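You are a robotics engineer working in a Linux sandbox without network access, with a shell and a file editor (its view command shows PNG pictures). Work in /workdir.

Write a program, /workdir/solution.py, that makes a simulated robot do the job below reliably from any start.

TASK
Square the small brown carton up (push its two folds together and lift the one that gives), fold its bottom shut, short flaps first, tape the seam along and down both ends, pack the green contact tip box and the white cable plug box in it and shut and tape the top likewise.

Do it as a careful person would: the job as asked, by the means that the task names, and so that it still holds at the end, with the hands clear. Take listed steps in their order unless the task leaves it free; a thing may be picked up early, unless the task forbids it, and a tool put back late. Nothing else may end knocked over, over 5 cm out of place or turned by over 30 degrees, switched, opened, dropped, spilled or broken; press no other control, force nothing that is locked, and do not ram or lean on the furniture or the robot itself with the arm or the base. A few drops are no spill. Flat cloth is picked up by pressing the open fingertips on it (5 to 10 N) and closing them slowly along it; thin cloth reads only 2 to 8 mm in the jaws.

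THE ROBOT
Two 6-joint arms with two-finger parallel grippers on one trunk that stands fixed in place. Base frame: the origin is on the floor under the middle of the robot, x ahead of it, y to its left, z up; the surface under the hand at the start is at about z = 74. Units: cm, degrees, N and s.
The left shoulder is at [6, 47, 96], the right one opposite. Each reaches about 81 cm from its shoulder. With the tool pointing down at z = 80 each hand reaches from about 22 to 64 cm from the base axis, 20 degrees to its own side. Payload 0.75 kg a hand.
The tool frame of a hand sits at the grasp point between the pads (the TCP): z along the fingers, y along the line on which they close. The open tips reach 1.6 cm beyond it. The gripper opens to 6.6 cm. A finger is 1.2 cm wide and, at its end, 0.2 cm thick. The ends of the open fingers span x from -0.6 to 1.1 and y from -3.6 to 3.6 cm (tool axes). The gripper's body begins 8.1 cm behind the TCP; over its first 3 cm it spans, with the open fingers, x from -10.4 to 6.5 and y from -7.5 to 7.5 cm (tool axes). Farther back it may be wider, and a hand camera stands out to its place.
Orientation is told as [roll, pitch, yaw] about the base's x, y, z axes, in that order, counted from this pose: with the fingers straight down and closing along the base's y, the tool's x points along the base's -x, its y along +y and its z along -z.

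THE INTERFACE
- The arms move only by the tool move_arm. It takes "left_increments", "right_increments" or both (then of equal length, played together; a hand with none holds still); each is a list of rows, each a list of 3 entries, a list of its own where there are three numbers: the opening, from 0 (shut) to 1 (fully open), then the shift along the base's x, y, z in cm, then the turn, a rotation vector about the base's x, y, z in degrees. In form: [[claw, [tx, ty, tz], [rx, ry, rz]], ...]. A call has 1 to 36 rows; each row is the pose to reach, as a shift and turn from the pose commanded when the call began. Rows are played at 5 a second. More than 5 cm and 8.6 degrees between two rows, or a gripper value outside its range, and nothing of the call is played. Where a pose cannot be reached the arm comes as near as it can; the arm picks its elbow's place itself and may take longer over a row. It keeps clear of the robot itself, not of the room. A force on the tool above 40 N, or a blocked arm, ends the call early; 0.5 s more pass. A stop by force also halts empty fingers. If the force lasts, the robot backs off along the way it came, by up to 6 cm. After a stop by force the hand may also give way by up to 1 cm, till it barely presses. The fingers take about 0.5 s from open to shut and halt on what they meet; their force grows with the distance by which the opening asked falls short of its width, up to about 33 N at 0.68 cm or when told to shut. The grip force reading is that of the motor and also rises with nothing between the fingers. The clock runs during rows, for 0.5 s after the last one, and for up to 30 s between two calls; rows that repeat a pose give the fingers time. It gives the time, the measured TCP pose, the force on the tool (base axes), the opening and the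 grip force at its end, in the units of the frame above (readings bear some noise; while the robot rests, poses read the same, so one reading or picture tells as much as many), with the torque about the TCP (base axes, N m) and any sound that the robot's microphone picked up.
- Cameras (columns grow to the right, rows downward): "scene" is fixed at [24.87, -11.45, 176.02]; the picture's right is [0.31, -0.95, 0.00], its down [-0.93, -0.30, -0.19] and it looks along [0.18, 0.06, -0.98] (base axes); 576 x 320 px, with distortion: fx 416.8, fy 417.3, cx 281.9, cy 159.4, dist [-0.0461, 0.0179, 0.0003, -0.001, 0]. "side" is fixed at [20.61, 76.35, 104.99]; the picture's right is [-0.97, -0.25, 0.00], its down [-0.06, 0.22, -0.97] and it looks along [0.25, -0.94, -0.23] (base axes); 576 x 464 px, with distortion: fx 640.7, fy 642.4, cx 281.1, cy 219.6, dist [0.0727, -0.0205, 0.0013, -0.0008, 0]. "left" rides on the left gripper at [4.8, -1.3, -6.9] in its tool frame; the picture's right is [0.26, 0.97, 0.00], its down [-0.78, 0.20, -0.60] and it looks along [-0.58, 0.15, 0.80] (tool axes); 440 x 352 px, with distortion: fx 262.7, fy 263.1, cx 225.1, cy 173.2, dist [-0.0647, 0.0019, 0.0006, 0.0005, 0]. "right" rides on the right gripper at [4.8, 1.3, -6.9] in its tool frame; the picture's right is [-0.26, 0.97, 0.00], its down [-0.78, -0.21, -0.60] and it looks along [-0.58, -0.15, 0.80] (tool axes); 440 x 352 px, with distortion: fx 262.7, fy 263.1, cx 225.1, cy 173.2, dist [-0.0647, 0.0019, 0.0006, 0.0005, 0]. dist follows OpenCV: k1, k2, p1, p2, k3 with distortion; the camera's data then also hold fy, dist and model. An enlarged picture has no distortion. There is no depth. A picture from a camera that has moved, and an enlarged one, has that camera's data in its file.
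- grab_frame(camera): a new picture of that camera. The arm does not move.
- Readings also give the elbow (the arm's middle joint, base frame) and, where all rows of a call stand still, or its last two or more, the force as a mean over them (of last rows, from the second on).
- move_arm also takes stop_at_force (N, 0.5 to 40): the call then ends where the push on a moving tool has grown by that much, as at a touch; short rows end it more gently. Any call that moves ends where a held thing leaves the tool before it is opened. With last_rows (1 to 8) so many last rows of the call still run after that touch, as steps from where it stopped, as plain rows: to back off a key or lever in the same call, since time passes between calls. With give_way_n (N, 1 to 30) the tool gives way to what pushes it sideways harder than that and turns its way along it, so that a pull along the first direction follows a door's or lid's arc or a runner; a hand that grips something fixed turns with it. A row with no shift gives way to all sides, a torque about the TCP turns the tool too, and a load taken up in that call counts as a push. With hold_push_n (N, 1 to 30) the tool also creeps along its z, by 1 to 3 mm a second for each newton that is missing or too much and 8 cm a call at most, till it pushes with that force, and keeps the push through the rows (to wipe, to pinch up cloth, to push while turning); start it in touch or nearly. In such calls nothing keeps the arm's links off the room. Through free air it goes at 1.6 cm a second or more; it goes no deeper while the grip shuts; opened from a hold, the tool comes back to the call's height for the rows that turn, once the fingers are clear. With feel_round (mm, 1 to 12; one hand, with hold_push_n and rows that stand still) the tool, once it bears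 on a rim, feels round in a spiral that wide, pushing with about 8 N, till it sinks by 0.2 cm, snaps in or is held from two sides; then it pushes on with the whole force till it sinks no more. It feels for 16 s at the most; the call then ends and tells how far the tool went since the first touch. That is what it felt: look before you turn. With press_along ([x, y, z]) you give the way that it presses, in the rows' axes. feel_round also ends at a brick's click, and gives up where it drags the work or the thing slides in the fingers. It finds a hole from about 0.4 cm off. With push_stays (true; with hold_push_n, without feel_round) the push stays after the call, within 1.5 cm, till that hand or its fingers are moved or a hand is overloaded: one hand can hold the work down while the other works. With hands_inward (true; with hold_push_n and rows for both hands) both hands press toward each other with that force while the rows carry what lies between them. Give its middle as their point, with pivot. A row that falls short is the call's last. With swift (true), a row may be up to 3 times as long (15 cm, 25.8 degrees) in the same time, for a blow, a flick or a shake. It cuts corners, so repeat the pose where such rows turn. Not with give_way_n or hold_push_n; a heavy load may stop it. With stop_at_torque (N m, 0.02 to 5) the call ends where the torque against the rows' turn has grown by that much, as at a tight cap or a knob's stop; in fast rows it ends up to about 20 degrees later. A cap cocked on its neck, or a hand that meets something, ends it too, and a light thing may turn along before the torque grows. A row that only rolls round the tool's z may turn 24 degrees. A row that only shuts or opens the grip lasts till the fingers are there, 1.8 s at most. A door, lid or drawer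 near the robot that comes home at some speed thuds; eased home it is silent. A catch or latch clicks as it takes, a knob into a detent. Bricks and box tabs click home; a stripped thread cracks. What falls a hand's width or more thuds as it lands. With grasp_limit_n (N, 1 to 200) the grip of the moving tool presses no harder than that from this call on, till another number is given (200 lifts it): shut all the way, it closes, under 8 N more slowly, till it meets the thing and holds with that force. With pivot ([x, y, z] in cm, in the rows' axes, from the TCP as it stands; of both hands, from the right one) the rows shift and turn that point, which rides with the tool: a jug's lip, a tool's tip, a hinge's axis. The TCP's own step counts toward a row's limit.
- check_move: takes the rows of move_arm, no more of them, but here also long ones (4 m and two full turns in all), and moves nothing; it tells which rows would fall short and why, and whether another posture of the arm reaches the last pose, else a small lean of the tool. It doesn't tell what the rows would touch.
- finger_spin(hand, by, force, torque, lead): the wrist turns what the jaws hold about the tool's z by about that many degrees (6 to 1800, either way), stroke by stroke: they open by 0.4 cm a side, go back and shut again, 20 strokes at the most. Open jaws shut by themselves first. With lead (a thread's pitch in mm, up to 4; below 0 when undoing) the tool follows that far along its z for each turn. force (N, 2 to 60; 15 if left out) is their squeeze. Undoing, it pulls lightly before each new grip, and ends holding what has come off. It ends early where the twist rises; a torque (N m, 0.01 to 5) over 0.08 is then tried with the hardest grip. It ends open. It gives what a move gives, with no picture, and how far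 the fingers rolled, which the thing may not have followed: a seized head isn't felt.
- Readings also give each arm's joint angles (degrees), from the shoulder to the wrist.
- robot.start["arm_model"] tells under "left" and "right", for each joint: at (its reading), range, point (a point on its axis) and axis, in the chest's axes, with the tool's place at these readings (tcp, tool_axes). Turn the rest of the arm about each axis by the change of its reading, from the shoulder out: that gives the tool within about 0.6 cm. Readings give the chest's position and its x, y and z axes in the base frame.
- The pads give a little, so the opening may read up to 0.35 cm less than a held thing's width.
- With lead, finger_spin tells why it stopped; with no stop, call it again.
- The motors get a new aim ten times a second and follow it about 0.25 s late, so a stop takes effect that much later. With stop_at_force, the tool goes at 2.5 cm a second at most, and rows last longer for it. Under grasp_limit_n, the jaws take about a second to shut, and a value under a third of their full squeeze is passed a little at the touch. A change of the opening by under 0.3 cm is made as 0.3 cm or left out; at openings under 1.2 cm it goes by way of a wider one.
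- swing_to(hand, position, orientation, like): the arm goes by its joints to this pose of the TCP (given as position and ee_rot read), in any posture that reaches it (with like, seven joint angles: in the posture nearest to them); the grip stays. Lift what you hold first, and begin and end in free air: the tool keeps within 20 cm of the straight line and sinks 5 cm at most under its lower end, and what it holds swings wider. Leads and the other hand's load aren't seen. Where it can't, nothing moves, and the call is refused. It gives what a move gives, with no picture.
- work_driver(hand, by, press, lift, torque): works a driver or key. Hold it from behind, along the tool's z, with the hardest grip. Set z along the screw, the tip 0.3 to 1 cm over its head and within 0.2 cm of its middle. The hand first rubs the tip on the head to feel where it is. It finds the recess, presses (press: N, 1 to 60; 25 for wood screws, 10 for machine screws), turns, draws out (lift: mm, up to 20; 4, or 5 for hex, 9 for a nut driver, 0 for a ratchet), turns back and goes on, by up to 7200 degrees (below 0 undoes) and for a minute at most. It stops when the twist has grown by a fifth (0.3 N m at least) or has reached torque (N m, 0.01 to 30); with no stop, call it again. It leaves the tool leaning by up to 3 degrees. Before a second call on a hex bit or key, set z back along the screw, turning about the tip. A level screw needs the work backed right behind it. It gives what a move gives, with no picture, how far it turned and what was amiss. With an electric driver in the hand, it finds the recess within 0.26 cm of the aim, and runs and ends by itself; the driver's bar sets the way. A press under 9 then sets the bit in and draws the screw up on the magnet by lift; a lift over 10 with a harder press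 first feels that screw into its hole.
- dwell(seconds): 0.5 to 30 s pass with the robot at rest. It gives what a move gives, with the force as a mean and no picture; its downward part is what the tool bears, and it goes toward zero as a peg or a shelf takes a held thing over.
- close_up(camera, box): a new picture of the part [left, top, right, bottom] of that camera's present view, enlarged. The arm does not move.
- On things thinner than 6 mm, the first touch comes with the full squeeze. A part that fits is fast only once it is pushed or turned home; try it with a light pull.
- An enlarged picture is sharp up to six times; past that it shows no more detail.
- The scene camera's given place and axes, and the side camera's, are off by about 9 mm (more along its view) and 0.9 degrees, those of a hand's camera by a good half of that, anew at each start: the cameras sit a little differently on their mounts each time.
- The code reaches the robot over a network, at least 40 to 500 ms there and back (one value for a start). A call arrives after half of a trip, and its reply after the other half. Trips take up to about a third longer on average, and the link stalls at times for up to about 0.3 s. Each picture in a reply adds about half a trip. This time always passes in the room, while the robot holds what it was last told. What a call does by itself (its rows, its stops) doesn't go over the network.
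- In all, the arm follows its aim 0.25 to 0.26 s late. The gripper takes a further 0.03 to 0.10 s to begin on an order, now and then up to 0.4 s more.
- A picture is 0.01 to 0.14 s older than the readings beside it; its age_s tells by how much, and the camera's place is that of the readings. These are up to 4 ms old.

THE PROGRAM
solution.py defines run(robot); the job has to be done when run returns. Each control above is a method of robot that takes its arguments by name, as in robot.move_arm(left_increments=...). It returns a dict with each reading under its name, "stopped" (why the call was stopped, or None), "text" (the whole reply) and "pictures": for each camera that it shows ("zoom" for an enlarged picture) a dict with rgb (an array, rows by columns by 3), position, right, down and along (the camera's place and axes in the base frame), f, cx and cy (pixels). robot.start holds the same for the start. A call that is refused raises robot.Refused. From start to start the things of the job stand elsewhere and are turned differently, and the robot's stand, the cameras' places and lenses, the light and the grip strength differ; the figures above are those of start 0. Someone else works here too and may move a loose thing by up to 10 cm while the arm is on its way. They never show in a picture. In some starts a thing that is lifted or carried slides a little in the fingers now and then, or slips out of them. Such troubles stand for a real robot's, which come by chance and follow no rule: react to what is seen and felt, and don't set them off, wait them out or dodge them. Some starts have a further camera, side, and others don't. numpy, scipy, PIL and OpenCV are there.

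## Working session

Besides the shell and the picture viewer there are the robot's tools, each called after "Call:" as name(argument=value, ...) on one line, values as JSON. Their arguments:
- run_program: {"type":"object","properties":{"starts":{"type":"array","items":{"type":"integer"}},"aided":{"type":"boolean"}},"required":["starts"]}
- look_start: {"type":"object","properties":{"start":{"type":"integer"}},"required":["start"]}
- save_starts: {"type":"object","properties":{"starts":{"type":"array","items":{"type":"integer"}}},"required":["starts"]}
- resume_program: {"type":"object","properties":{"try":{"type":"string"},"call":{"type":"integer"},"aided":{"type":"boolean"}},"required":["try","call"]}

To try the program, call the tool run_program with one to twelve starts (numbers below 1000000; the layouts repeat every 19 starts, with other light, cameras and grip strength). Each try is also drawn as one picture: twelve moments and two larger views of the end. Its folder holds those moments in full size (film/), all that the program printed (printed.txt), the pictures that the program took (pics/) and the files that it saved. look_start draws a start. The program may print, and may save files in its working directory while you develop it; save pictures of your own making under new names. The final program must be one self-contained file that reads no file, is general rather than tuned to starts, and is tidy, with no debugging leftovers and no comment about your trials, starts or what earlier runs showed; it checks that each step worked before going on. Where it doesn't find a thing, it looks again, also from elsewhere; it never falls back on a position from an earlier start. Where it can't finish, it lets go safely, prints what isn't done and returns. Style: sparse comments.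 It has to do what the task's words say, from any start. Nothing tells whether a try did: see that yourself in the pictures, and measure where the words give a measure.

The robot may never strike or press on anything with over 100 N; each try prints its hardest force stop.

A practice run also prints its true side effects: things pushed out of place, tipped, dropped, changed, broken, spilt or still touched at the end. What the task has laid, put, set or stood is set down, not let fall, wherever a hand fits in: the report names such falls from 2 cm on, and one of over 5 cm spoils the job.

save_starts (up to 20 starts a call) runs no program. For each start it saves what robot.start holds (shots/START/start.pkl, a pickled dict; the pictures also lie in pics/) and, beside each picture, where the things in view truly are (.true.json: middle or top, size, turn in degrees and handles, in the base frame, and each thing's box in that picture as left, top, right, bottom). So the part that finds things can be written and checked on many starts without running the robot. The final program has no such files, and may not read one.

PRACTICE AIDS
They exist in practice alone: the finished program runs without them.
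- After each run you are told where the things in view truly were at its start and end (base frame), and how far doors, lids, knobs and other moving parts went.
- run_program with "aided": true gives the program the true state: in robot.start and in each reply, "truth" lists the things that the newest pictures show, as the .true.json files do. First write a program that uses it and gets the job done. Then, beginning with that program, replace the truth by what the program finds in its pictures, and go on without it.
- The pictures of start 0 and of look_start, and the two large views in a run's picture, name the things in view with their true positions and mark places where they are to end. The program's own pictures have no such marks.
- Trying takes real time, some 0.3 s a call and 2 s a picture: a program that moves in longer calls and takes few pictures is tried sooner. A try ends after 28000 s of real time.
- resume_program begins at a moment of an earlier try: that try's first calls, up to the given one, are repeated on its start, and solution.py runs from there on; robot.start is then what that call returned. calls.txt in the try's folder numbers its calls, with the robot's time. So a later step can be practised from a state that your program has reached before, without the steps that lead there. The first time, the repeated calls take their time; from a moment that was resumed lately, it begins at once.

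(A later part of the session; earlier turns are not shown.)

View /workdir/m1.png

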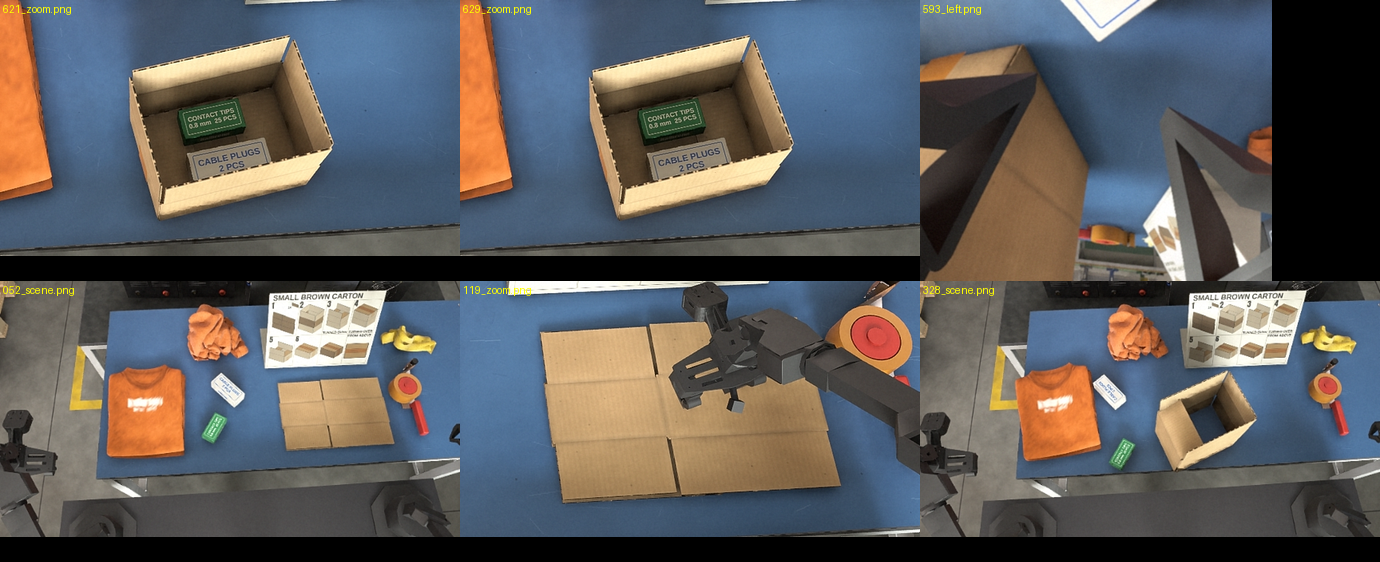

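```bash
cd /workdir && ls && wc -l src/*.py
```

```text
__pycache__
dev
m1.png
m2.png
pics
runs
shots
solution.py
src
start0
   113 src/a_geom.py
   327 src/b_arm.py
   373 src/c_eye.py
   453 src/d_job.py
   158 src/dev_head.py
   270 src/e_flaps.py
   210 src/f_tape.py
   105 src/g_pack.py
    17 src/h_run.py
  2026 total
```

```bash
cd /workdir && cat src/a_*.py src/b_*.py
```

```text
"""Erect a flat carton, shut and tape its bottom, pack two boxes in it, shut and tape its top.

Units are cm, degrees and N, in the robot's base frame.
"""
import re
from collections import namedtuple
from contextlib import contextmanager, suppress
from copy import copy
from functools import cached_property
from itertools import groupby

import cv2
import numpy as np
from scipy.optimize import least_squares, minimize
from scipy.spatial.transform import Rotation

X, Y, Z = np.eye(3)
DOWN = np.diag([-1.0, 1.0, -1.0])
TABLE = 74.0
PLATFORM_FRONT, PLATFORM_TOP = 18.0, 83.3
TIP, OPEN = 1.6, 6.6
BOARD = 0.35

Pose = namedtuple("Pose", "p R opening q", defaults=[None, None])


class Trouble(Exception):
    """A step did not work."""


@contextmanager
def carrying_on():
    """For a step that is tried again if it does not work."""
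    try:
        yield
    except Trouble as trouble:
        print(f"Trying again: {trouble}.")
        log("  RETRY", trouble, '>'.join(f.name for f in traceback.extract_tb(trouble.__traceback__)[1:]))


def vec(*values):
    return np.array(values, float)


def unit(v):
    return np.asarray(v, float) / np.linalg.norm(v)


def sin(angle):
    return np.sin(np.radians(angle))


def cos(angle):
    return np.cos(np.radians(angle))


def wrap(angle, period=360):
    return (angle + period / 2) % period - period / 2


def heading(angle):
    return vec(cos(angle), sin(angle), 0)


def bearing(v):
    return np.degrees(np.arctan2(v[1], v[0]))


def rot(axis, angle):
    return cv2.Rodrigues(unit(axis) * np.radians(angle))[0]


def from_rotvec(v):
    return cv2.Rodrigues(np.radians(np.asarray(v, float)))[0]


def to_rotvec(R):
    return np.degrees(Rotation.from_matrix(R).as_rotvec())


def aim(azimuth, lean, roll=0):
    """Fingers leaning from straight down toward azimuth; at roll 0 the bracket is on that side."""
    return rot(Z, azimuth) @ rot(Y, -lean) @ DOWN @ rot(Z, roll)


def by_tip(tip, R, opening=None):
    return Pose(tip - TIP * R[:, 2], R, opening)


def by_corner(corner, R, opening=None):
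    """Pose with the lower corner of the leaning fingertips at a point."""
    return Pose(corner - R @ vec(1.1, 0, TIP), R, opening)


def shifted(pose, shift, opening=None):
    return Pose(pose.p + shift, pose.R, opening)


def backed(pose, distance, opening=None):
    return shifted(pose, -distance * pose.R[:, 2], opening)


def steps_between(a, b, speed, turn):
    most = max(np.linalg.norm(b.p - a.p) / speed, np.linalg.norm(to_rotvec(b.R @ a.R.T)) / turn)
    return max(1, int(np.ceil(most - 1e-6)))


def between(a, b, steps):
    turn = to_rotvec(b.R @ a.R.T)
    return [Pose(a.p + (b.p - a.p) * t, from_rotvec(turn * t) @ a.R, b.opening)
            for t in np.arange(1, steps) / steps] + [b]


# ---------------------------------------------------------------- arms

LIMITS = vec([-175, 175], [-104, 70], [2, 162], [-175, 175], [-105, 126], [-175, 175])
UPPER_ARM, FOREARM, WRIST = vec(5.955, 0, 30), 30.0, 20.0
FLANGE = rot(Y, -90) @ DOWN
FRICTION = vec(0.25, 0.95, 0.62, 0.37, 0.42, 0.37)  # degrees that a moving joint trails by
COMPLIANCE = vec(0.31, 0.55, 0.3, 0.78, 0.5, 1.5)  # degrees per N m
SAG = (3.8 * Z, vec(0, 0, -12))
# Outline of the gripper in its tool frame: tips, rail, camera, bracket, motor.
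OUTLINE = vec([0, 3.6, 1.6], [0, -3.6, 1.6], [0, 7.5, -8.5], [0, -7.5, -8.5], [0, 7.5, -11],
              [0, -7.5, -11], [6.5, 0, -7], [-10.4, 0, -8.5], [-10.4, 0, -13], [3, 0, -20], [-3, 0, -20])


def leeway(q):
    """How far joints are from their limits and from the straight wrist."""
    return min((q - LIMITS[:, 0]).min(), (LIMITS[:, 1] - q).min(), 1.5 * (abs(q[4]) - 6))


class Hand:
    """One arm. Poses and joints are the true ones; only `reading` and `command` are the motors'."""

    def __init__(self, name, readings):
        self.name = name
        self.side = 1 if name == "right" else -1
        self.shoulder = vec(*readings["chest position"]) + readings["arm_model"][name]["point"][1]
        self.offsets, self.bias = np.zeros(6), np.zeros(6)
        self.opening, self.push, self.interrupted = OPEN, None, None
        self.free()
        self.read(readings)
        self.lose_command(self.reading)

    def take(self, thing, weight, centre, solid=OUTLINE):
        """Allow from now on for a thing in the fingers, told in the tool's frame."""
        self.busy, self.holds, self.load, self.outline = True, thing, (weight * Z, centre), np.vstack([OUTLINE, solid])

    def free(self):
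        self.busy, self.holds, self.load, self.outline = False, None, None, OUTLINE

    def read(self, readings):
        turn = Rotation.from_euler("xyz", readings[self.name + "_ee_rot"], degrees=True)
        self.reading = Pose(vec(*readings[self.name + "_position"]), turn.as_matrix() @ DOWN)
        self.motors = np.delete(vec(*readings[self.name + "_joint angles"]), 2)
        self.width, self.force = readings[self.name + "_grip_width"], vec(*readings[self.name + "_ft_force"])

    @property
    def at(self):
        return self.pose_of(self.motors + self.offsets)

    def lose_command(self, guess):
        """The robot has set its commanded pose itself, somewhere near the guess."""
        self.command, self.in_step = guess, False
        self.restart()

    def restart(self):
        """Plan the next move from where the hand is, not from where it was meant to be."""
        self.goal, self.q = self.at, self.motors + self.offsets
        asked = self.solve(self.command, self.motors)
        lag = 0 if asked is None else asked - self.motors - self.bias - self.give(self.q)
        self.lag = np.clip(lag / FRICTION, -1, 1)

    def chain(self, q):
        base = rot(Z, self.side * q[0])
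        elbow = self.shoulder + base @ rot(Y, q[1]) @ UPPER_ARM
        forearm = base @ rot(Y, q[1] + q[2] - 90)
        wrist = elbow + FOREARM * forearm[:, 0]
        rolled = forearm @ rot(X, self.side * q[3])
        R = rolled @ rot(Y, q[4]) @ rot(X, self.side * q[5]) @ FLANGE
        axes = [self.side * Z, base[:, 1], base[:, 1], self.side * forearm[:, 0], rolled[:, 1], self.side * R[:, 2]]
        points = [self.shoulder, self.shoulder, elbow, wrist, wrist, wrist]
        return Pose(wrist + WRIST * R[:, 2], R), np.array(axes), np.array(points)

    def pose_of(self, q):
        return self.chain(q)[0]

    def stretch(self, pose):
        return np.linalg.norm(pose.p - WRIST * pose.R[:, 2] - self.shoulder)

    def off_platform(self, pose):
        points = pose.p + self.outline @ pose.R.T
        return np.maximum(points[:, 0] - PLATFORM_FRONT, points[:, 2] - PLATFORM_TOP).min()

    def postures(self, pose):
        """The joints for a pose, with the wrist bent one way and the other."""
        d = pose.p - WRIST * pose.R[:, 2] - self.shoulder
        length, upper = np.linalg.norm(d), np.linalg.norm(UPPER_ARM)
        if length > upper + FOREARM - 0.05:
            return []
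        rise = np.arctan2(d[2], np.hypot(d[0], d[1]))
        up = rise + np.arccos((upper ** 2 + length ** 2 - FOREARM ** 2) / (2 * upper * length))
        down = rise - np.arccos((FOREARM ** 2 + length ** 2 - upper ** 2) / (2 * FOREARM * length))
        q2 = 90 - np.degrees(up + np.arctan2(UPPER_ARM[0], UPPER_ARM[2]))
        q3 = 90 - np.degrees(down) - q2
        M = (rot(Z, bearing(d)) @ rot(Y, q2 + q3 - 90)).T @ pose.R @ FLANGE.T
        q5 = np.degrees(np.arccos(np.clip(M[0, 0], -1, 1)))
        q1, q4, q6 = self.side * vec(bearing(d), bearing([-M[2, 0], M[1, 0]]), bearing([M[0, 2], M[0, 1]]))
        return [vec(q1, q2, q3, q4, q5, q6), vec(q1, q2, q3, wrap(q4 + 180), -q5, wrap(q6 + 180))]

    def solve(self, pose, near):
        """The joints for a pose, with the wrist bent the same way as in `near`; None if it is too far."""
        options = self.postures(pose)
        return near + wrap(options[int(near[4] < 0)] - near) if options else None

    def plan(self, path):
        """The leeway that a path leaves, and the posture to begin it in."""
        poses = [path[0]] + [p for a, b in zip(path, path[1:]) for p in between(a, b, steps_between(a, b, 3, 6))]
        reach = 8 * min(min(60.3 - self.stretch(pose), self.off_platform(pose) - 1.7) for pose in poses)
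        if reach < 0:
            return reach, None
        options = []
        for first in self.postures(path[0]):
            worst, q = min(reach, 25), first
            for pose in poses:
                q = self.solve(pose, q)
                worst = min(worst, leeway(q))
            options.append((worst, first))
        return max(options, key=lambda option: min(option[0], 12) + 4 * (option[1][4] * self.q[4] > 0))

    def choose(self, paths, enough=10):
        """The first of the paths that suits the arm well, or else the one that suits it best."""
        best, best_margin = None, 0
        for path in paths:
            margin = self.plan(path)[0]
            if margin > enough:
                return path
            if margin > best_margin:
                best, best_margin = path, margin
        if best is None:
            raise Trouble(f"the {self.name} hand cannot reach its work")
        return best

    def lowest(self, pose):
        return pose.p[2] + (self.outline @ pose.R[2]).min()

    def lift(self, q, floor):
        """Postures that go straight up, as far as reach and wrist allow, till the hand is above a height."""
        way, pose = [q], self.pose_of(q)
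        while self.lowest(pose) < floor - 0.1:
            pose = shifted(pose, min(floor - self.lowest(pose), 3.5) * Z)
            while self.stretch(pose) > 60.2:
                pose = shifted(pose, unit((self.shoulder - pose.p + WRIST * pose.R[:, 2]) * vec(1, 1, 0)) / 4)
            q = self.solve(pose, way[-1])
            if leeway(q) < min(leeway(way[-1]), 9) or abs(q[3] - way[-1][3]) > 15:
                q[3:] = way[-1][3:]
            way.append(q)
            pose = self.pose_of(q)
        return way

    def route(self, q, floor, opening=None):
        """Up to the floor, over by the joints, and down to a posture."""
        up, down = self.lift(self.q, floor), self.lift(q, floor)[::-1]
        steps = int(np.abs((down[0] - up[-1]) * vec(1, 1, 1, 0.8, 0.8, 0.6)).max() / 3.5) + 1
        over = np.linspace(up[-1], down[0], steps + 1)[1:-1]
        for joints in over:
            while self.lowest(self.pose_of(joints)) < floor - 1:
                joints[1] -= 0.5
        return ([self.pose_of(joints)._replace(q=joints) for joints in up[1:]]
                + [self.pose_of(joints)._replace(opening=opening, q=joints) for joints in (*over, *down, q, q)])

    def leg(self, target, steps):
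        if target.q is None:
            return between(self.goal, target, steps)
        return [self.pose_of(q)._replace(opening=target.opening, q=q) for q in np.linspace(self.q, target.q, steps + 1)[1:]]

    def torques(self, q, force, point):
        pose, axes, points = self.chain(q)
        return (np.cross(pose.p + pose.R @ point - points, force) * axes).sum(axis=1) / 100

    def give(self, q, push=None):
        loads = [load for load in (SAG, self.load, push) if load is not None]
        return COMPLIANCE * sum(self.torques(q, *load) for load in loads)

    def advance(self, pose, push):
        """Take the pose as the goal; returns the command that allows for the joints' friction and give."""
        q = self.solve(pose, self.q) if pose.q is None else pose.q
        if q is None:
            raise Trouble(f"the {self.name} hand cannot reach {np.round(pose.p)}")
        self.lag = np.clip(self.lag + (q - self.q) / 0.12, -1, 1)
        self.goal, self.q, self.push, self.interrupted = Pose(pose.p, pose.R), q, push, None
        if pose.opening is not None:
            self.opening = pose.opening
        asked = q - self.offsets + self.bias + FRICTION * self.lag + self.give(q, push)
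        return self.pose_of(asked)._replace(opening=self.opening)


class Arms:
    def __init__(self, robot):
        self.robot = robot
        self.left, self.right = Hand("left", robot.start), Hand("right", robot.start)
        self.rips = 0

    def call(self, control, **arguments):
        try:
            reply = getattr(self.robot, control)(**arguments)
        except self.robot.Refused as refusal:
            raise Trouble(f"the robot refused a move ({refusal})") from None
        self.left.read(reply)
        self.right.read(reply)
        self.rips += sum(line.count("rip") for line in reply["text"].splitlines() if line.startswith("heard"))
        return reply

    def rows_for(self, paths, speed, turn, push):
        """Commands for each hand, and for each row the number of the pose that it leads to."""
        rows, numbers = {hand: [hand.command] for hand in paths}, []
        for number in range(max(map(len, paths.values()))):
            targets = {hand: path[min(number, len(path) - 1)] for hand, path in paths.items()}
            steps = max(steps_between(hand.goal, target, speed, turn) for hand, target in targets.items())
            legs = {hand: hand.leg(target, steps) for hand, target in targets.items()}
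            for step in range(steps):
                commands = {hand: hand.advance(leg[step], push.get(hand)) for hand, leg in legs.items()}
                parts = max(steps_between(rows[hand][-1], row, 4.8, 8.3) for hand, row in commands.items())
                for hand, row in commands.items():
                    rows[hand] += between(rows[hand][-1], row, parts)
                numbers += [number] * parts
        return {hand: row[1:] for hand, row in rows.items()}, numbers

    def play(self, rows):
        """One call. If it is cut short harmlessly, returns its last row and whether that row is done with."""
        before = {hand: (hand.reading, hand.width) for hand in (self.left, self.right)}
        reply = self.call("move_arm", **{hand.name + "_increments": [
            [row.opening / OPEN, (row.p - hand.command.p).tolist(), to_rotvec(row.R @ hand.command.R.T).tolist()]
            for row in rows[hand]] for hand in rows})
        short = re.search(r"(\w+) hand out of reach.*?row (\d+).*?short by ([\d.]+)", reply["text"])
        if reply["stopped"]:
            for hand, (reading, _) in before.items():
                if hand not in rows and hand.busy:
                    hand.interrupted = hand.goal
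                hand.lose_command(hand.reading if hand in rows else reading)
            for hand, (_, width) in before.items():
                if hand.opening == 0 and hand.width < width / 2 - 0.02:
                    hand.free()
                    raise Trouble("a thing slipped out of the fingers")
            if "left the tool" not in reply["stopped"]:
                raise Trouble("the arm was stopped: " + reply["stopped"])
            return int((re.findall(r"row (\d+)", reply["stopped"]) or [1])[0]) - 1, False
        last = int(short[2]) - 1 if short else -1
        for hand in rows:
            hand.command = rows[hand][last]
            if short:
                hand.lose_command(hand.command if hand.name != short[1] or float(short[3]) < 1 else hand.reading)
        return (last, True) if short else None

    def move(self, paths, speed=2.5, turn=5.5, push=None):
        """Lead hands through their lists of poses in step, allowing for the forces that they are to push with."""
        paths = {hand: [path] if isinstance(path, Pose) else path for hand, path in paths.items()}
        push = dict(push or {})
        for _ in range(8):
            for hand in (self.left, self.right):
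                # A stop of one arm also takes the other's push away.
                if hand.interrupted and hand not in paths:
                    paths[hand], push[hand] = [hand.interrupted], hand.push
            rows, numbers = self.rows_for(paths, speed, turn, push)
            for first in range(0, len(numbers), 36):
                cut = self.play({hand: rows[hand][first:first + 36] for hand in paths})
                if cut:
                    break
            else:
                return
            done = numbers[first + cut[0]] + cut[1]
            if done > numbers[-1]:
                return
            paths = {hand: path[min(done, len(path) - 1):] for hand, path in paths.items()}
        raise Trouble("the arm cannot follow its path")

    def press(self, poses, push=None, speed=1.2):
        self.move({hand: [pose] * 2 for hand, pose in poses.items()}, speed, push=push)

    def bear_down(self, hand, pose, reading):
        """Press the fingertips down, harder by degrees, till the force reads so much."""
        for force in range(2, 14, 2):
            self.move({hand: [pose] * 2}, 0.8, push={hand: (-force * Z, TIP * Z)})
            if hand.force[2] > reading:
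                return

    def settle(self, *hands, within=0.2):
        """Work off what the hands miss their goals by. For free air only."""
        for _ in range(2):
            off = [hand for hand in hands if np.linalg.norm(hand.at.p - hand.goal.p) > within]
            if not off:
                return
            for hand in off:
                miss = np.clip(hand.q - hand.motors - hand.offsets, -1.5, 1.5)
                hand.bias, hand.q = hand.bias + miss, hand.q - miss
            self.move({hand: [hand.goal] * 2 for hand in off})

    def grip(self, hand, opening):
        self.move({hand: [hand.goal._replace(opening=opening)] * 4})
        return hand.width

    def swing(self, hand, q):
        """Go by the robot's own joint move, after which the commanded pose is known exactly."""
        pose = hand.pose_of(q - hand.offsets + hand.give(q))
        angles = Rotation.from_matrix(pose.R @ DOWN.T).as_euler("xyz", degrees=True)
        reply = self.call("swing_to", hand=hand.name, position=pose.p.tolist(), orientation=angles.tolist(),
                          like=np.insert(q - hand.offsets, 2, 0).tolist())
        if reply["stopped"]:
            hand.lose_command(hand.reading)
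        else:
            hand.command, hand.in_step = pose, True
            hand.restart()

    def flip_wrist(self, hand, q, floor):
        """Plain moves do not get through the straight wrist, so swing through it, high up at the robot's side."""
        straight = vec(0, -30, 100, (hand.q[3] + q[3]) / 2, 14 * np.sign(hand.q[4]), (hand.q[5] + q[5]) / 2)
        self.move({hand: hand.route(straight, floor)}, 4, 7.5)
        self.swing(hand, straight * vec(1, 1, 1, 1, -1, 1))

    def travel(self, paths, floor):
        """Bring hands to the beginning of their paths, in postures that suit all of the path."""
        routes = {}
        for hand, path in paths.items():
            path = [path] if isinstance(path, Pose) else path
            if np.abs(hand.motors + hand.offsets - hand.q).max() > 20:
                hand.restart()
            q = hand.plan(path)[1]
            if q is None:
                raise Trouble(f"the {hand.name} hand cannot reach {np.round(path[0].p)}")
            if q[4] * hand.q[4] < 0:
                self.flip_wrist(hand, q, floor)
            routes[hand], hand.bias = hand.route(q, floor, path[0].opening), np.zeros(6)
        if routes:
            self.move(routes, 4, 7.5)
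        for hand, route in routes.items():
            if not hand.in_step:
                with suppress(Trouble):
                    self.swing(hand, route[-1].q)
```

```bash
cd /workdir && cat src/c_*.py
```

```text
# ---------------------------------------------------------------- seeing

PER_CM = 3
MAP = np.dstack(np.meshgrid(np.arange(10, 85, 1 / PER_CM), np.arange(-95, 55, 1 / PER_CM), 0, indexing="ij"))


def block(x, y, z):
    return vec(*[(i, j, k) for i in x for j in y for k in z])


def drum(radius, z):
    return vec(*[radius * heading(angle) + k * Z for angle in range(0, 360, 15) for k in z])


def footprint(solids, border=0.0, origin=MAP[0, 0], shape=MAP.shape[:2]):
    """Mask on the map of convex solids seen from above."""
    mask = np.zeros(shape, np.uint8)
    for corners in solids:
        pixels = (corners - origin)[:, 1::-1] * PER_CM * 16
        cv2.fillConvexPoly(mask, cv2.convexHull(pixels.astype(np.int32)), 1, shift=4)
    return cv2.distanceTransform(1 - mask, cv2.DIST_L2, 3) <= border * PER_CM


def stencil(solids, border=0.0):
    """Footprint about the origin, to be slid over the map."""
    reach = int(np.linalg.norm(np.vstack(solids)[:, :2], axis=1).max() + border + 1)
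    return footprint(solids, border, vec(-reach, -reach, 0), (2 * reach * PER_CM + 1,) * 2)


def share(mask, shape):
    """For each place on the map, how much of the stencil the mask covers."""
    return cv2.filter2D(mask.astype(np.float32), -1, (shape / shape.sum()).astype(np.float32), borderType=cv2.BORDER_CONSTANT)


class View:
    """A picture and the place of the camera that took it."""

    def __init__(self, picture):
        self.rgb = picture["rgb"]
        self.axes = np.column_stack([picture[k] for k in ("right", "down", "along")])
        self.position = vec(*picture["position"])
        self.focal = vec(picture["f"], picture.get("fy") or picture["f"])
        self.middle = vec(picture["cx"], picture["cy"])
        self.bend = np.zeros(5) if picture.get("dist") is None else vec(*picture["dist"])
        self.size = self.rgb.shape[1::-1]

    @cached_property
    def colours(self):
        return Colours(self.rgb)

    def moved(self, R, position):
        view = copy(self)
        view.axes, view.position = R @ self.axes, position
        return view

    def slopes_of(self, points):
        local = (points - self.position) @ self.axes
        return local[..., :2] / np.maximum(local[..., 2:], 1)

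    def slopes_at(self, pixels):
        flat = (pixels - self.middle) / self.focal
        return cv2.undistortPoints(flat.reshape(-1, 1, 2), np.eye(3), self.bend).reshape(flat.shape)

    def project(self, points):
        flat = self.slopes_of(points)
        r2 = np.minimum((flat ** 2).sum(axis=-1, keepdims=True), 2)
        return self.middle + self.focal * flat * (1 + self.bend[0] * r2 + self.bend[1] * r2 ** 2)

    def scale(self, point):
        return self.focal[0] / max((point - self.position) @ self.axes[:, 2], 1)

    def from_above(self, height):
        """Colours of the picture, laid out on the map at this height."""
        return Colours(sample(self.rgb, self.project(MAP + height * Z)))

    def fill(self, solids):
        """Mask of convex solids, each given by its corners."""
        mask = np.zeros(self.size[::-1], np.uint8)
        for corners in solids:
            cv2.fillConvexPoly(mask, cv2.convexHull((self.project(corners) * 16).astype(np.int32)), 1, shift=4)
        return mask > 0

    def agreement(self, thing, place):
        """Grows with how much of a thing's colour its outline takes in, and falls with the bare table in it."""
        inside = self.fill(thing.at(place))
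        return int(getattr(self.colours, thing.colour)[inside].sum()) - 3 * int(self.colours.blue[inside].sum())

    def match(self, solids, rays):
        """For each ray, the two corners (numbered through all solids) of the outline's nearest side that faces its way."""
        gaps, ends, first = [], [], 0
        for corners in solids:
            seen = self.slopes_of(corners)
            hull = cv2.convexHull(seen.astype(np.float32), returnPoints=False)[:, 0]
            sides = np.column_stack([hull, np.roll(hull, -1)])
            normals = (seen[sides[:, 1]] - seen[hull])[:, ::-1] * vec(1, -1)
            normals /= np.linalg.norm(normals, axis=1, keepdims=True)
            outside = rays[:, :2] @ normals.T - (seen[hull] * normals).sum(axis=1)
            facing = outside - (rays[:, 2:] @ normals.T < 0.1)
            gaps.append(np.where(outside.max(axis=1) < 0.002, facing.max(axis=1), outside.max(axis=1)))
            ends.append(first + sides[facing.argmax(axis=1)])
            first += len(corners)
        return np.array(ends)[np.argmin(gaps, axis=0), np.arange(len(rays))]

    def misses(self, solids, rays, ends):
        """How far the rays pass outside their sides of the outline, in units of what can be expected."""
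        corners = np.vstack(solids)
        a, b = self.slopes_of(corners)[ends.T]
        normals = (b - a)[:, ::-1] * vec(1, -1)
        depth = np.linalg.norm(corners[ends].mean(axis=1) - self.position, axis=1)
        return ((rays[:, :2] - a) * normals).sum(axis=1) / np.linalg.norm(normals, axis=1) / np.hypot(0.6 / self.focal[0], 0.08 / depth)

    def rim(self, thing, solids, slack):
        """Rays to where a thing, near these solids, borders on its backdrop, each with its outward way."""
        scale = self.scale(solids[0].mean(axis=0))
        core, middle = self.fill(solids), self.project(np.vstack(solids).mean(axis=0))
        near = cv2.distanceTransform((~core).astype(np.uint8), cv2.DIST_L2, 3) < slack * scale
        parts = [part for part in blobs(closed(getattr(self.colours, thing.colour) & near, 5))
                 if (part & core).sum() > 0.1 * part.sum() > 0.6 * scale ** 2]
        steps = np.linspace(-4, 4, 17)
        found = [np.zeros((0, 4))]
        for part in parts:
            line = max(cv2.findContours(part.astype(np.uint8), cv2.RETR_EXTERNAL, cv2.CHAIN_APPROX_NONE)[0], key=len)
            line = line[:, 0].astype(float)
            out = (np.roll(line, -4, axis=0) - np.roll(line, 4, axis=0))[:, ::-1] * vec(-1, 1)
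            out /= np.linalg.norm(out, axis=1, keepdims=True) + 1e-9
            across = line[:, None] + steps[:, None] * out[:, None]
            hues = sample(self.colours.hue, across)
            contrast = np.median(self.colours.hue[part], axis=0) - hues[:, -1]
            share = np.einsum("nsc,nc->ns", hues - hues[:, -1:], contrast) / ((contrast ** 2).sum(axis=1)[:, None] + 1e-9)
            crossing = np.clip(2 * np.maximum.accumulate(share[:, ::-1], axis=1) - 0.5, 0, 1).sum(axis=1) / 2
            clear = sample(getattr(self.colours, thing.backdrop).astype(np.float32), across[:, -1:])[:, 0] > 0.9
            outer = ((line - middle) * out).sum(axis=1) > 0
            rays = np.hstack([self.slopes_at(line + (crossing - 4.25)[:, None] * out), out])
            found.append(rays[clear & outer & (crossing > 1) & (crossing < 7.5)])
        found = np.vstack(found)
        return found[::max(4, int(1.5 * scale))] if len(found) > 15 else found[:0]


def sample(image, pixels):
    return cv2.remap(image, pixels.astype(np.float32), None, cv2.INTER_LINEAR)


class Colours:
    """Masks of the colours, with the light balanced on the blue table top."""

    def __init__(self, rgb):
        smooth = cv2.GaussianBlur(rgb.astype(np.float32), (0, 0), 0.8)
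        r, g, b = cv2.split(smooth)
        table = smooth[(b > 1.35 * r + 8) & (b > 1.1 * g) & (b < 1.6 * g)]
        if len(table) > 1000:
            smooth *= np.float32([89, 120, 156]) / np.median(table, axis=0)
            r, g, b = cv2.split(smooth)
        self.warmth = warmth = (r - b) / (r + b + 20)
        self.redness = redness = (r - g) / (r + g + 20)
        self.hue = smooth / (r + g + b + 10)[..., None]
        self.light = np.maximum(np.maximum(r, g), b)
        self.green = (g - np.maximum(r, b)) / (g + 20) > 0.08
        self.blue = (warmth < -0.13) & (b > g) & (b > 55)
        self.red = (redness > 0.18) & (g - b < 0.22 * (r - g))
        self.fiery = self.red | ((warmth > 0.37) & (redness > 0.1))
        self.warm = (warmth > 0.15) & (redness > 0.06)
        self.plain = self.blue | ((warmth < 0.09) & (self.light > 100))
        self.brown = (warmth > 0.13) & (warmth < 0.4) & (redness > 0.03) & (r > 55) & ~self.red
        self.white = (np.abs(warmth) < 0.1) & (self.light > 150) & ~self.green


def blobs(mask, clean=3):
    """Masks of the connected parts, largest first."""
    mask = cv2.morphologyEx(mask.astype(np.uint8), cv2.MORPH_OPEN, np.ones((clean, clean), np.uint8))
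    _, labels, stats, _ = cv2.connectedComponentsWithStats(mask)
    return [labels == 1 + i for i in np.argsort(-stats[1:, cv2.CC_STAT_AREA])[:20]]


def closed(mask, size):
    disc = cv2.getStructuringElement(cv2.MORPH_ELLIPSE, (size, size))
    return cv2.morphologyEx(mask.astype(np.uint8), cv2.MORPH_CLOSE, disc) > 0


def on_table(place, height=0.0):
    return vec(place[0], place[1], TABLE + height)


class Thing:
    """Something made of convex solids. Its place is x, y and yaw, then any angles that its shape has."""
    backdrop, least_fit, tolerance = "blue", 0.7, 0.2

    def __init__(self, name, colour, *solids):
        self.name, self.colour, self.solids = name, colour, solids
        self.size = np.ptp(np.vstack(solids), axis=0)

    def shape(self):
        return self.solids

    def expect(self, guess):
        """Where to begin a fit, and how far off that may be."""
        return guess, vec(3, 3, 12, 12)[:len(guess)]

    def at(self, place):
        return [corners @ rot(Z, place[2]).T + on_table(place) for corners in self.shape(*place[3:])]


class Box(Thing):
    def __init__(self, name, colour, length, width, height):
        super().__init__(name, colour, block((-length / 2, length / 2), (-width / 2, width / 2), (0, height)))

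    def roll_over(self):
        self.__init__(self.name, self.colour, *self.size[[0, 2, 1]])


def turned(corners, axis, angle, about):
    return (corners - about) @ rot(axis, angle).T + about


class Sleeve(Thing):
    """The carton lying on a long wall, from flat to square; its place is the middle of that wall."""

    def shape(self, angle=2):
        bottom, right, left, top, near_fold, far_fold = self.solids
        shift = 17 * vec(cos(angle) - cos(2), 0, sin(angle) - sin(2))
        return (bottom, turned(right, -Y, angle - 2, vec(12.15, 0, BOARD)), turned(left, -Y, angle - 2, vec(-11.95, 0, BOARD)),
                top + shift, near_fold, far_fold + shift)


class Carton(Thing):
    """The standing carton; x runs along it to the robot's right, y across it away from the robot."""
    backdrop, least_fit, tolerance = "plain", 0.6, 0.35

    def expect(self, guess):
        return vec(*guess[:3], 2, *guess[4:]), vec(3, 3, 12, 4, *np.where(guess[4:] % 90, 12, 2.5))

    def shape(self, skew, far, near, left, right):
        top = self.size[2] * Z
        long_flap, short_flap = block((-11.85, 11.85), (8.5, 8.85), (0, 8.5)), block((12, 12.35), (-8.3, 8.3), (0, 8.3))
        flaps = [turned(long_flap, X, far, 8.5 * Y), turned(long_flap, X, near, 8.5 * Y) * vec(1, -1, 1),
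                 turned(short_flap, -Y, right, 12 * X), turned(short_flap, -Y, left, 12 * X) * vec(-1, 1, 1)]
        shear = np.eye(3) + sin(skew) * np.outer(Y, X)
        return [self.solids[0] @ shear] + [(flap + top) @ shear for flap in flaps]


def panel(x, half, z):
    return vec(*[(i, j, h + k) for i, h in zip(x, z) for j in (-half, half) for k in (0, BOARD)])


FLAT = Sleeve("flat carton", "brown",
              panel((-11.65, 12), 13.65, (0, 0)), panel((12.3, 28.7), 13.37, (0, 0.6)),
              panel((-11.7, 4.7), 13.37, (0.3, 0.95)), panel((5, 28.92), 13.73, (0.95, 1)),
              block((-12.07, 0), (-5, 5), (0, 0.67)), block((17, 29.32), (-5, 5), (0.6, 1.35)))
UPTURNED = Carton("carton", "brown", block((-12.35, 12.35), (-8.85, 8.85), (0, 18.65)))
UPRIGHT = Carton("carton", "brown", block((-12.35, 12.35), (-8.85, 8.85), (0, 10.25)))
GREEN_BOX = Box("green contact tip box", "green", 9.92, 4.96, 3.48)
WHITE_BOX = Box("white cable plug box", "white", 12.54, 5.58, 4.5)
GUN = Thing("tape gun", "fiery", drum(5.3, (0.5, 5.3)), block((-18.4, -5.6), (-3.9, -1.7), (1.2, 4.6)))
ROLLER = vec(10.35, -6.1, 3)
HANGING_GUN = Thing("tape gun", "warm", *GUN.solids, np.vstack([drum(1.2, (-2.4, 2.3)) + ROLLER, block((3,), (-3,), (0.6, 5.3))]))


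def fit_outlines(scene, start, spread, things, slack):
    """Settings for which the outlines of the solids lie on the rims seen.

    scene(settings) gives a list of views and, for each thing, a list of solids.
    Returns the settings, how unsure each is, and the share of the rims that fit.
    """
    def misses(x):
        views, models = scene(x)
        return np.concatenate([(x - start) / spread] + [views[i].misses(models[k], rays, ends[i, k]) for (i, k), rays in rims.items()])

    def weighed(x):
        found = misses(x)
        found[len(x):] *= np.sqrt(1 / (1 + (found[len(x):] / width) ** 2))
        return found

    x, rims = start, {}
    for width in (12, 6, 3, 2, 2):
        views, models = scene(x)
        if width in (12, 3):
            rims = {(i, k): view.rim(thing, model, slack if width == 12 else 1.5)
                    for i, view in enumerate(views) for k, (thing, model) in enumerate(zip(things, models))}
            rims = {key: rays for key, rays in rims.items() if len(rays)}
        ends = {(i, k): views[i].match(models[k], rays) for (i, k), rays in rims.items()}
        fit = least_squares(weighed, x, max_nfev=8)
        x = fit.x
    fitting = np.abs(misses(x)[len(x):]) < 3
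    return x, np.sqrt(np.diag(np.linalg.inv(fit.jac.T @ fit.jac))), fitting.sum() / (len(fitting) + 1)


def spot(view, thing, yaws, shoulder, near, within):
    """Rough place of a thing, where a patch of its colour and shape lies on the table."""
    angles = () if near is None else near[3:]
    height = np.vstack(thing.shape(*angles))[:, 2].max()
    colours = view.from_above(TABLE + max(0.6 * height, height - 2))
    inside = getattr(colours, thing.colour)
    if isinstance(thing, Carton):
        inside = footprint([MAP[part] for part in blobs(closed(inside, 9), 1)])
    best, top = None, 0.55
    for yaw in yaws if not isinstance(thing, Carton) else near[2] + vec(*yaws):
        solids = thing.at((0, 0, yaw, *angles))
        around = stencil(solids, 2.5)
        core = np.pad(stencil(solids), (len(around) - len(stencil(solids))) // 2)
        score = share(inside, core) + share(0.4 * colours.blue - 0.6 * inside, around & ~core)
        score[np.linalg.norm(MAP[..., :2] - shoulder[:2], axis=2) > 85] = 0
        if near is not None:
            score[np.linalg.norm(MAP[..., :2] - near[:2], axis=2) > within] = 0
        if score.max() > top:
            best, top = vec(*MAP.reshape(-1, 3)[score.argmax()][:2], yaw, *angles), score.max()
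    return best


class Eyes:
    """The cameras, placed where they truly are."""

    def __init__(self, arms):
        self.arms = arms
        self.corrections = {name: np.zeros(6) for name in ("left", "right", "scene")}
        self.calibrated = False
        self.overhead = "scene", View(arms.robot.start["pictures"]["scene"]), None

    def shoot(self, camera, box=None):
        """A view as the robot reports it, with the joints of the arm that carries the camera."""
        if box is None:
            picture = self.arms.robot.grab_frame(camera=camera)["pictures"][camera]
        else:
            picture = self.arms.robot.close_up(camera=camera, box=box)["pictures"]["zoom"]
        view, hand = View(picture), getattr(self.arms, camera, None)
        if hand is None:
            return camera, view, None
        tool = hand.reading
        return camera, view.moved(tool.R.T, (view.position - tool.p) @ tool.R), hand.motors

    def place(self, shot):
        camera, view, motors = shot
        correction = self.corrections[camera]
        view = view.moved(from_rotvec(correction[:3]), view.position + correction[3:])
        if motors is None:
            return view
        hand = getattr(self.arms, camera)
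        tool = hand.pose_of(motors + hand.offsets)
        return view.moved(tool.R, tool.p + tool.R @ view.position)

    def view(self, camera):
        return self.place(self.shoot(camera))

    def shoot_round(self, solids, border=5.0):
        """An enlarged overhead picture of these solids."""
        whole, corners = self.place(self.overhead), np.vstack(solids)
        pixels = whole.project(corners)
        border *= whole.scale(corners.mean(axis=0))
        low = np.clip(pixels.min(axis=0) - border, 0, vec(*whole.size) - 30)
        high = np.clip(pixels.max(axis=0) + border, low + 30, whole.size)
        return self.shoot("scene", [int(v) for v in (*low, *high)])

    def locate(self, thing, guess, views):
        """Exact place of a thing that lies near the guess, or None."""
        start, spread = thing.expect(guess)
        place, unsure, fitting = fit_outlines(lambda x: (views, [thing.at(x)]), start, spread, [thing], 3)
        good = fitting > thing.least_fit / (1 if self.calibrated else 2) and unsure[:2].max() < thing.tolerance and unsure[2] < 1.5
        return vec(*place[:4], *guess[4:]) if good and (np.abs(place - start) < 4 * spread)[:4].all() else None

    def calibrate(self, shots, places):
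        """Find the joint offsets and camera mounts that explain all outlines of the things at once."""
        def scene(x):
            self.arms.left.offsets, self.arms.right.offsets = x[:6], x[6:12]
            self.corrections = dict(zip(self.corrections, x[12:30].reshape(3, 6)))
            return [self.place(shot) for shot in shots], [thing.at(p) for thing, p in zip(places, x[30:].reshape(-1, 3))]

        spread = np.concatenate([[0.3, 0.25, 0.25, 1, 0.75, 1] * 2, [0.15, 0.15, 0.15, 0.12, 0.12, 0.2] * 2,
                                 [0.25, 0.25, 0.25, 0.25, 0.25, 0.45], [10] * 3 * len(places)])
        x, unsure, fitting = fit_outlines(scene, np.concatenate([np.zeros(30), *places.values()]), spread, list(places), 5)
        scene(x)
        places.update(zip(places, x[30:].reshape(-1, 3)))
        self.calibrated = fitting > 0.93 and unsure[[0, 1, 2, 3, 4, 6, 7, 8, 9, 10]].max() < 0.2
        return self.calibrated
```

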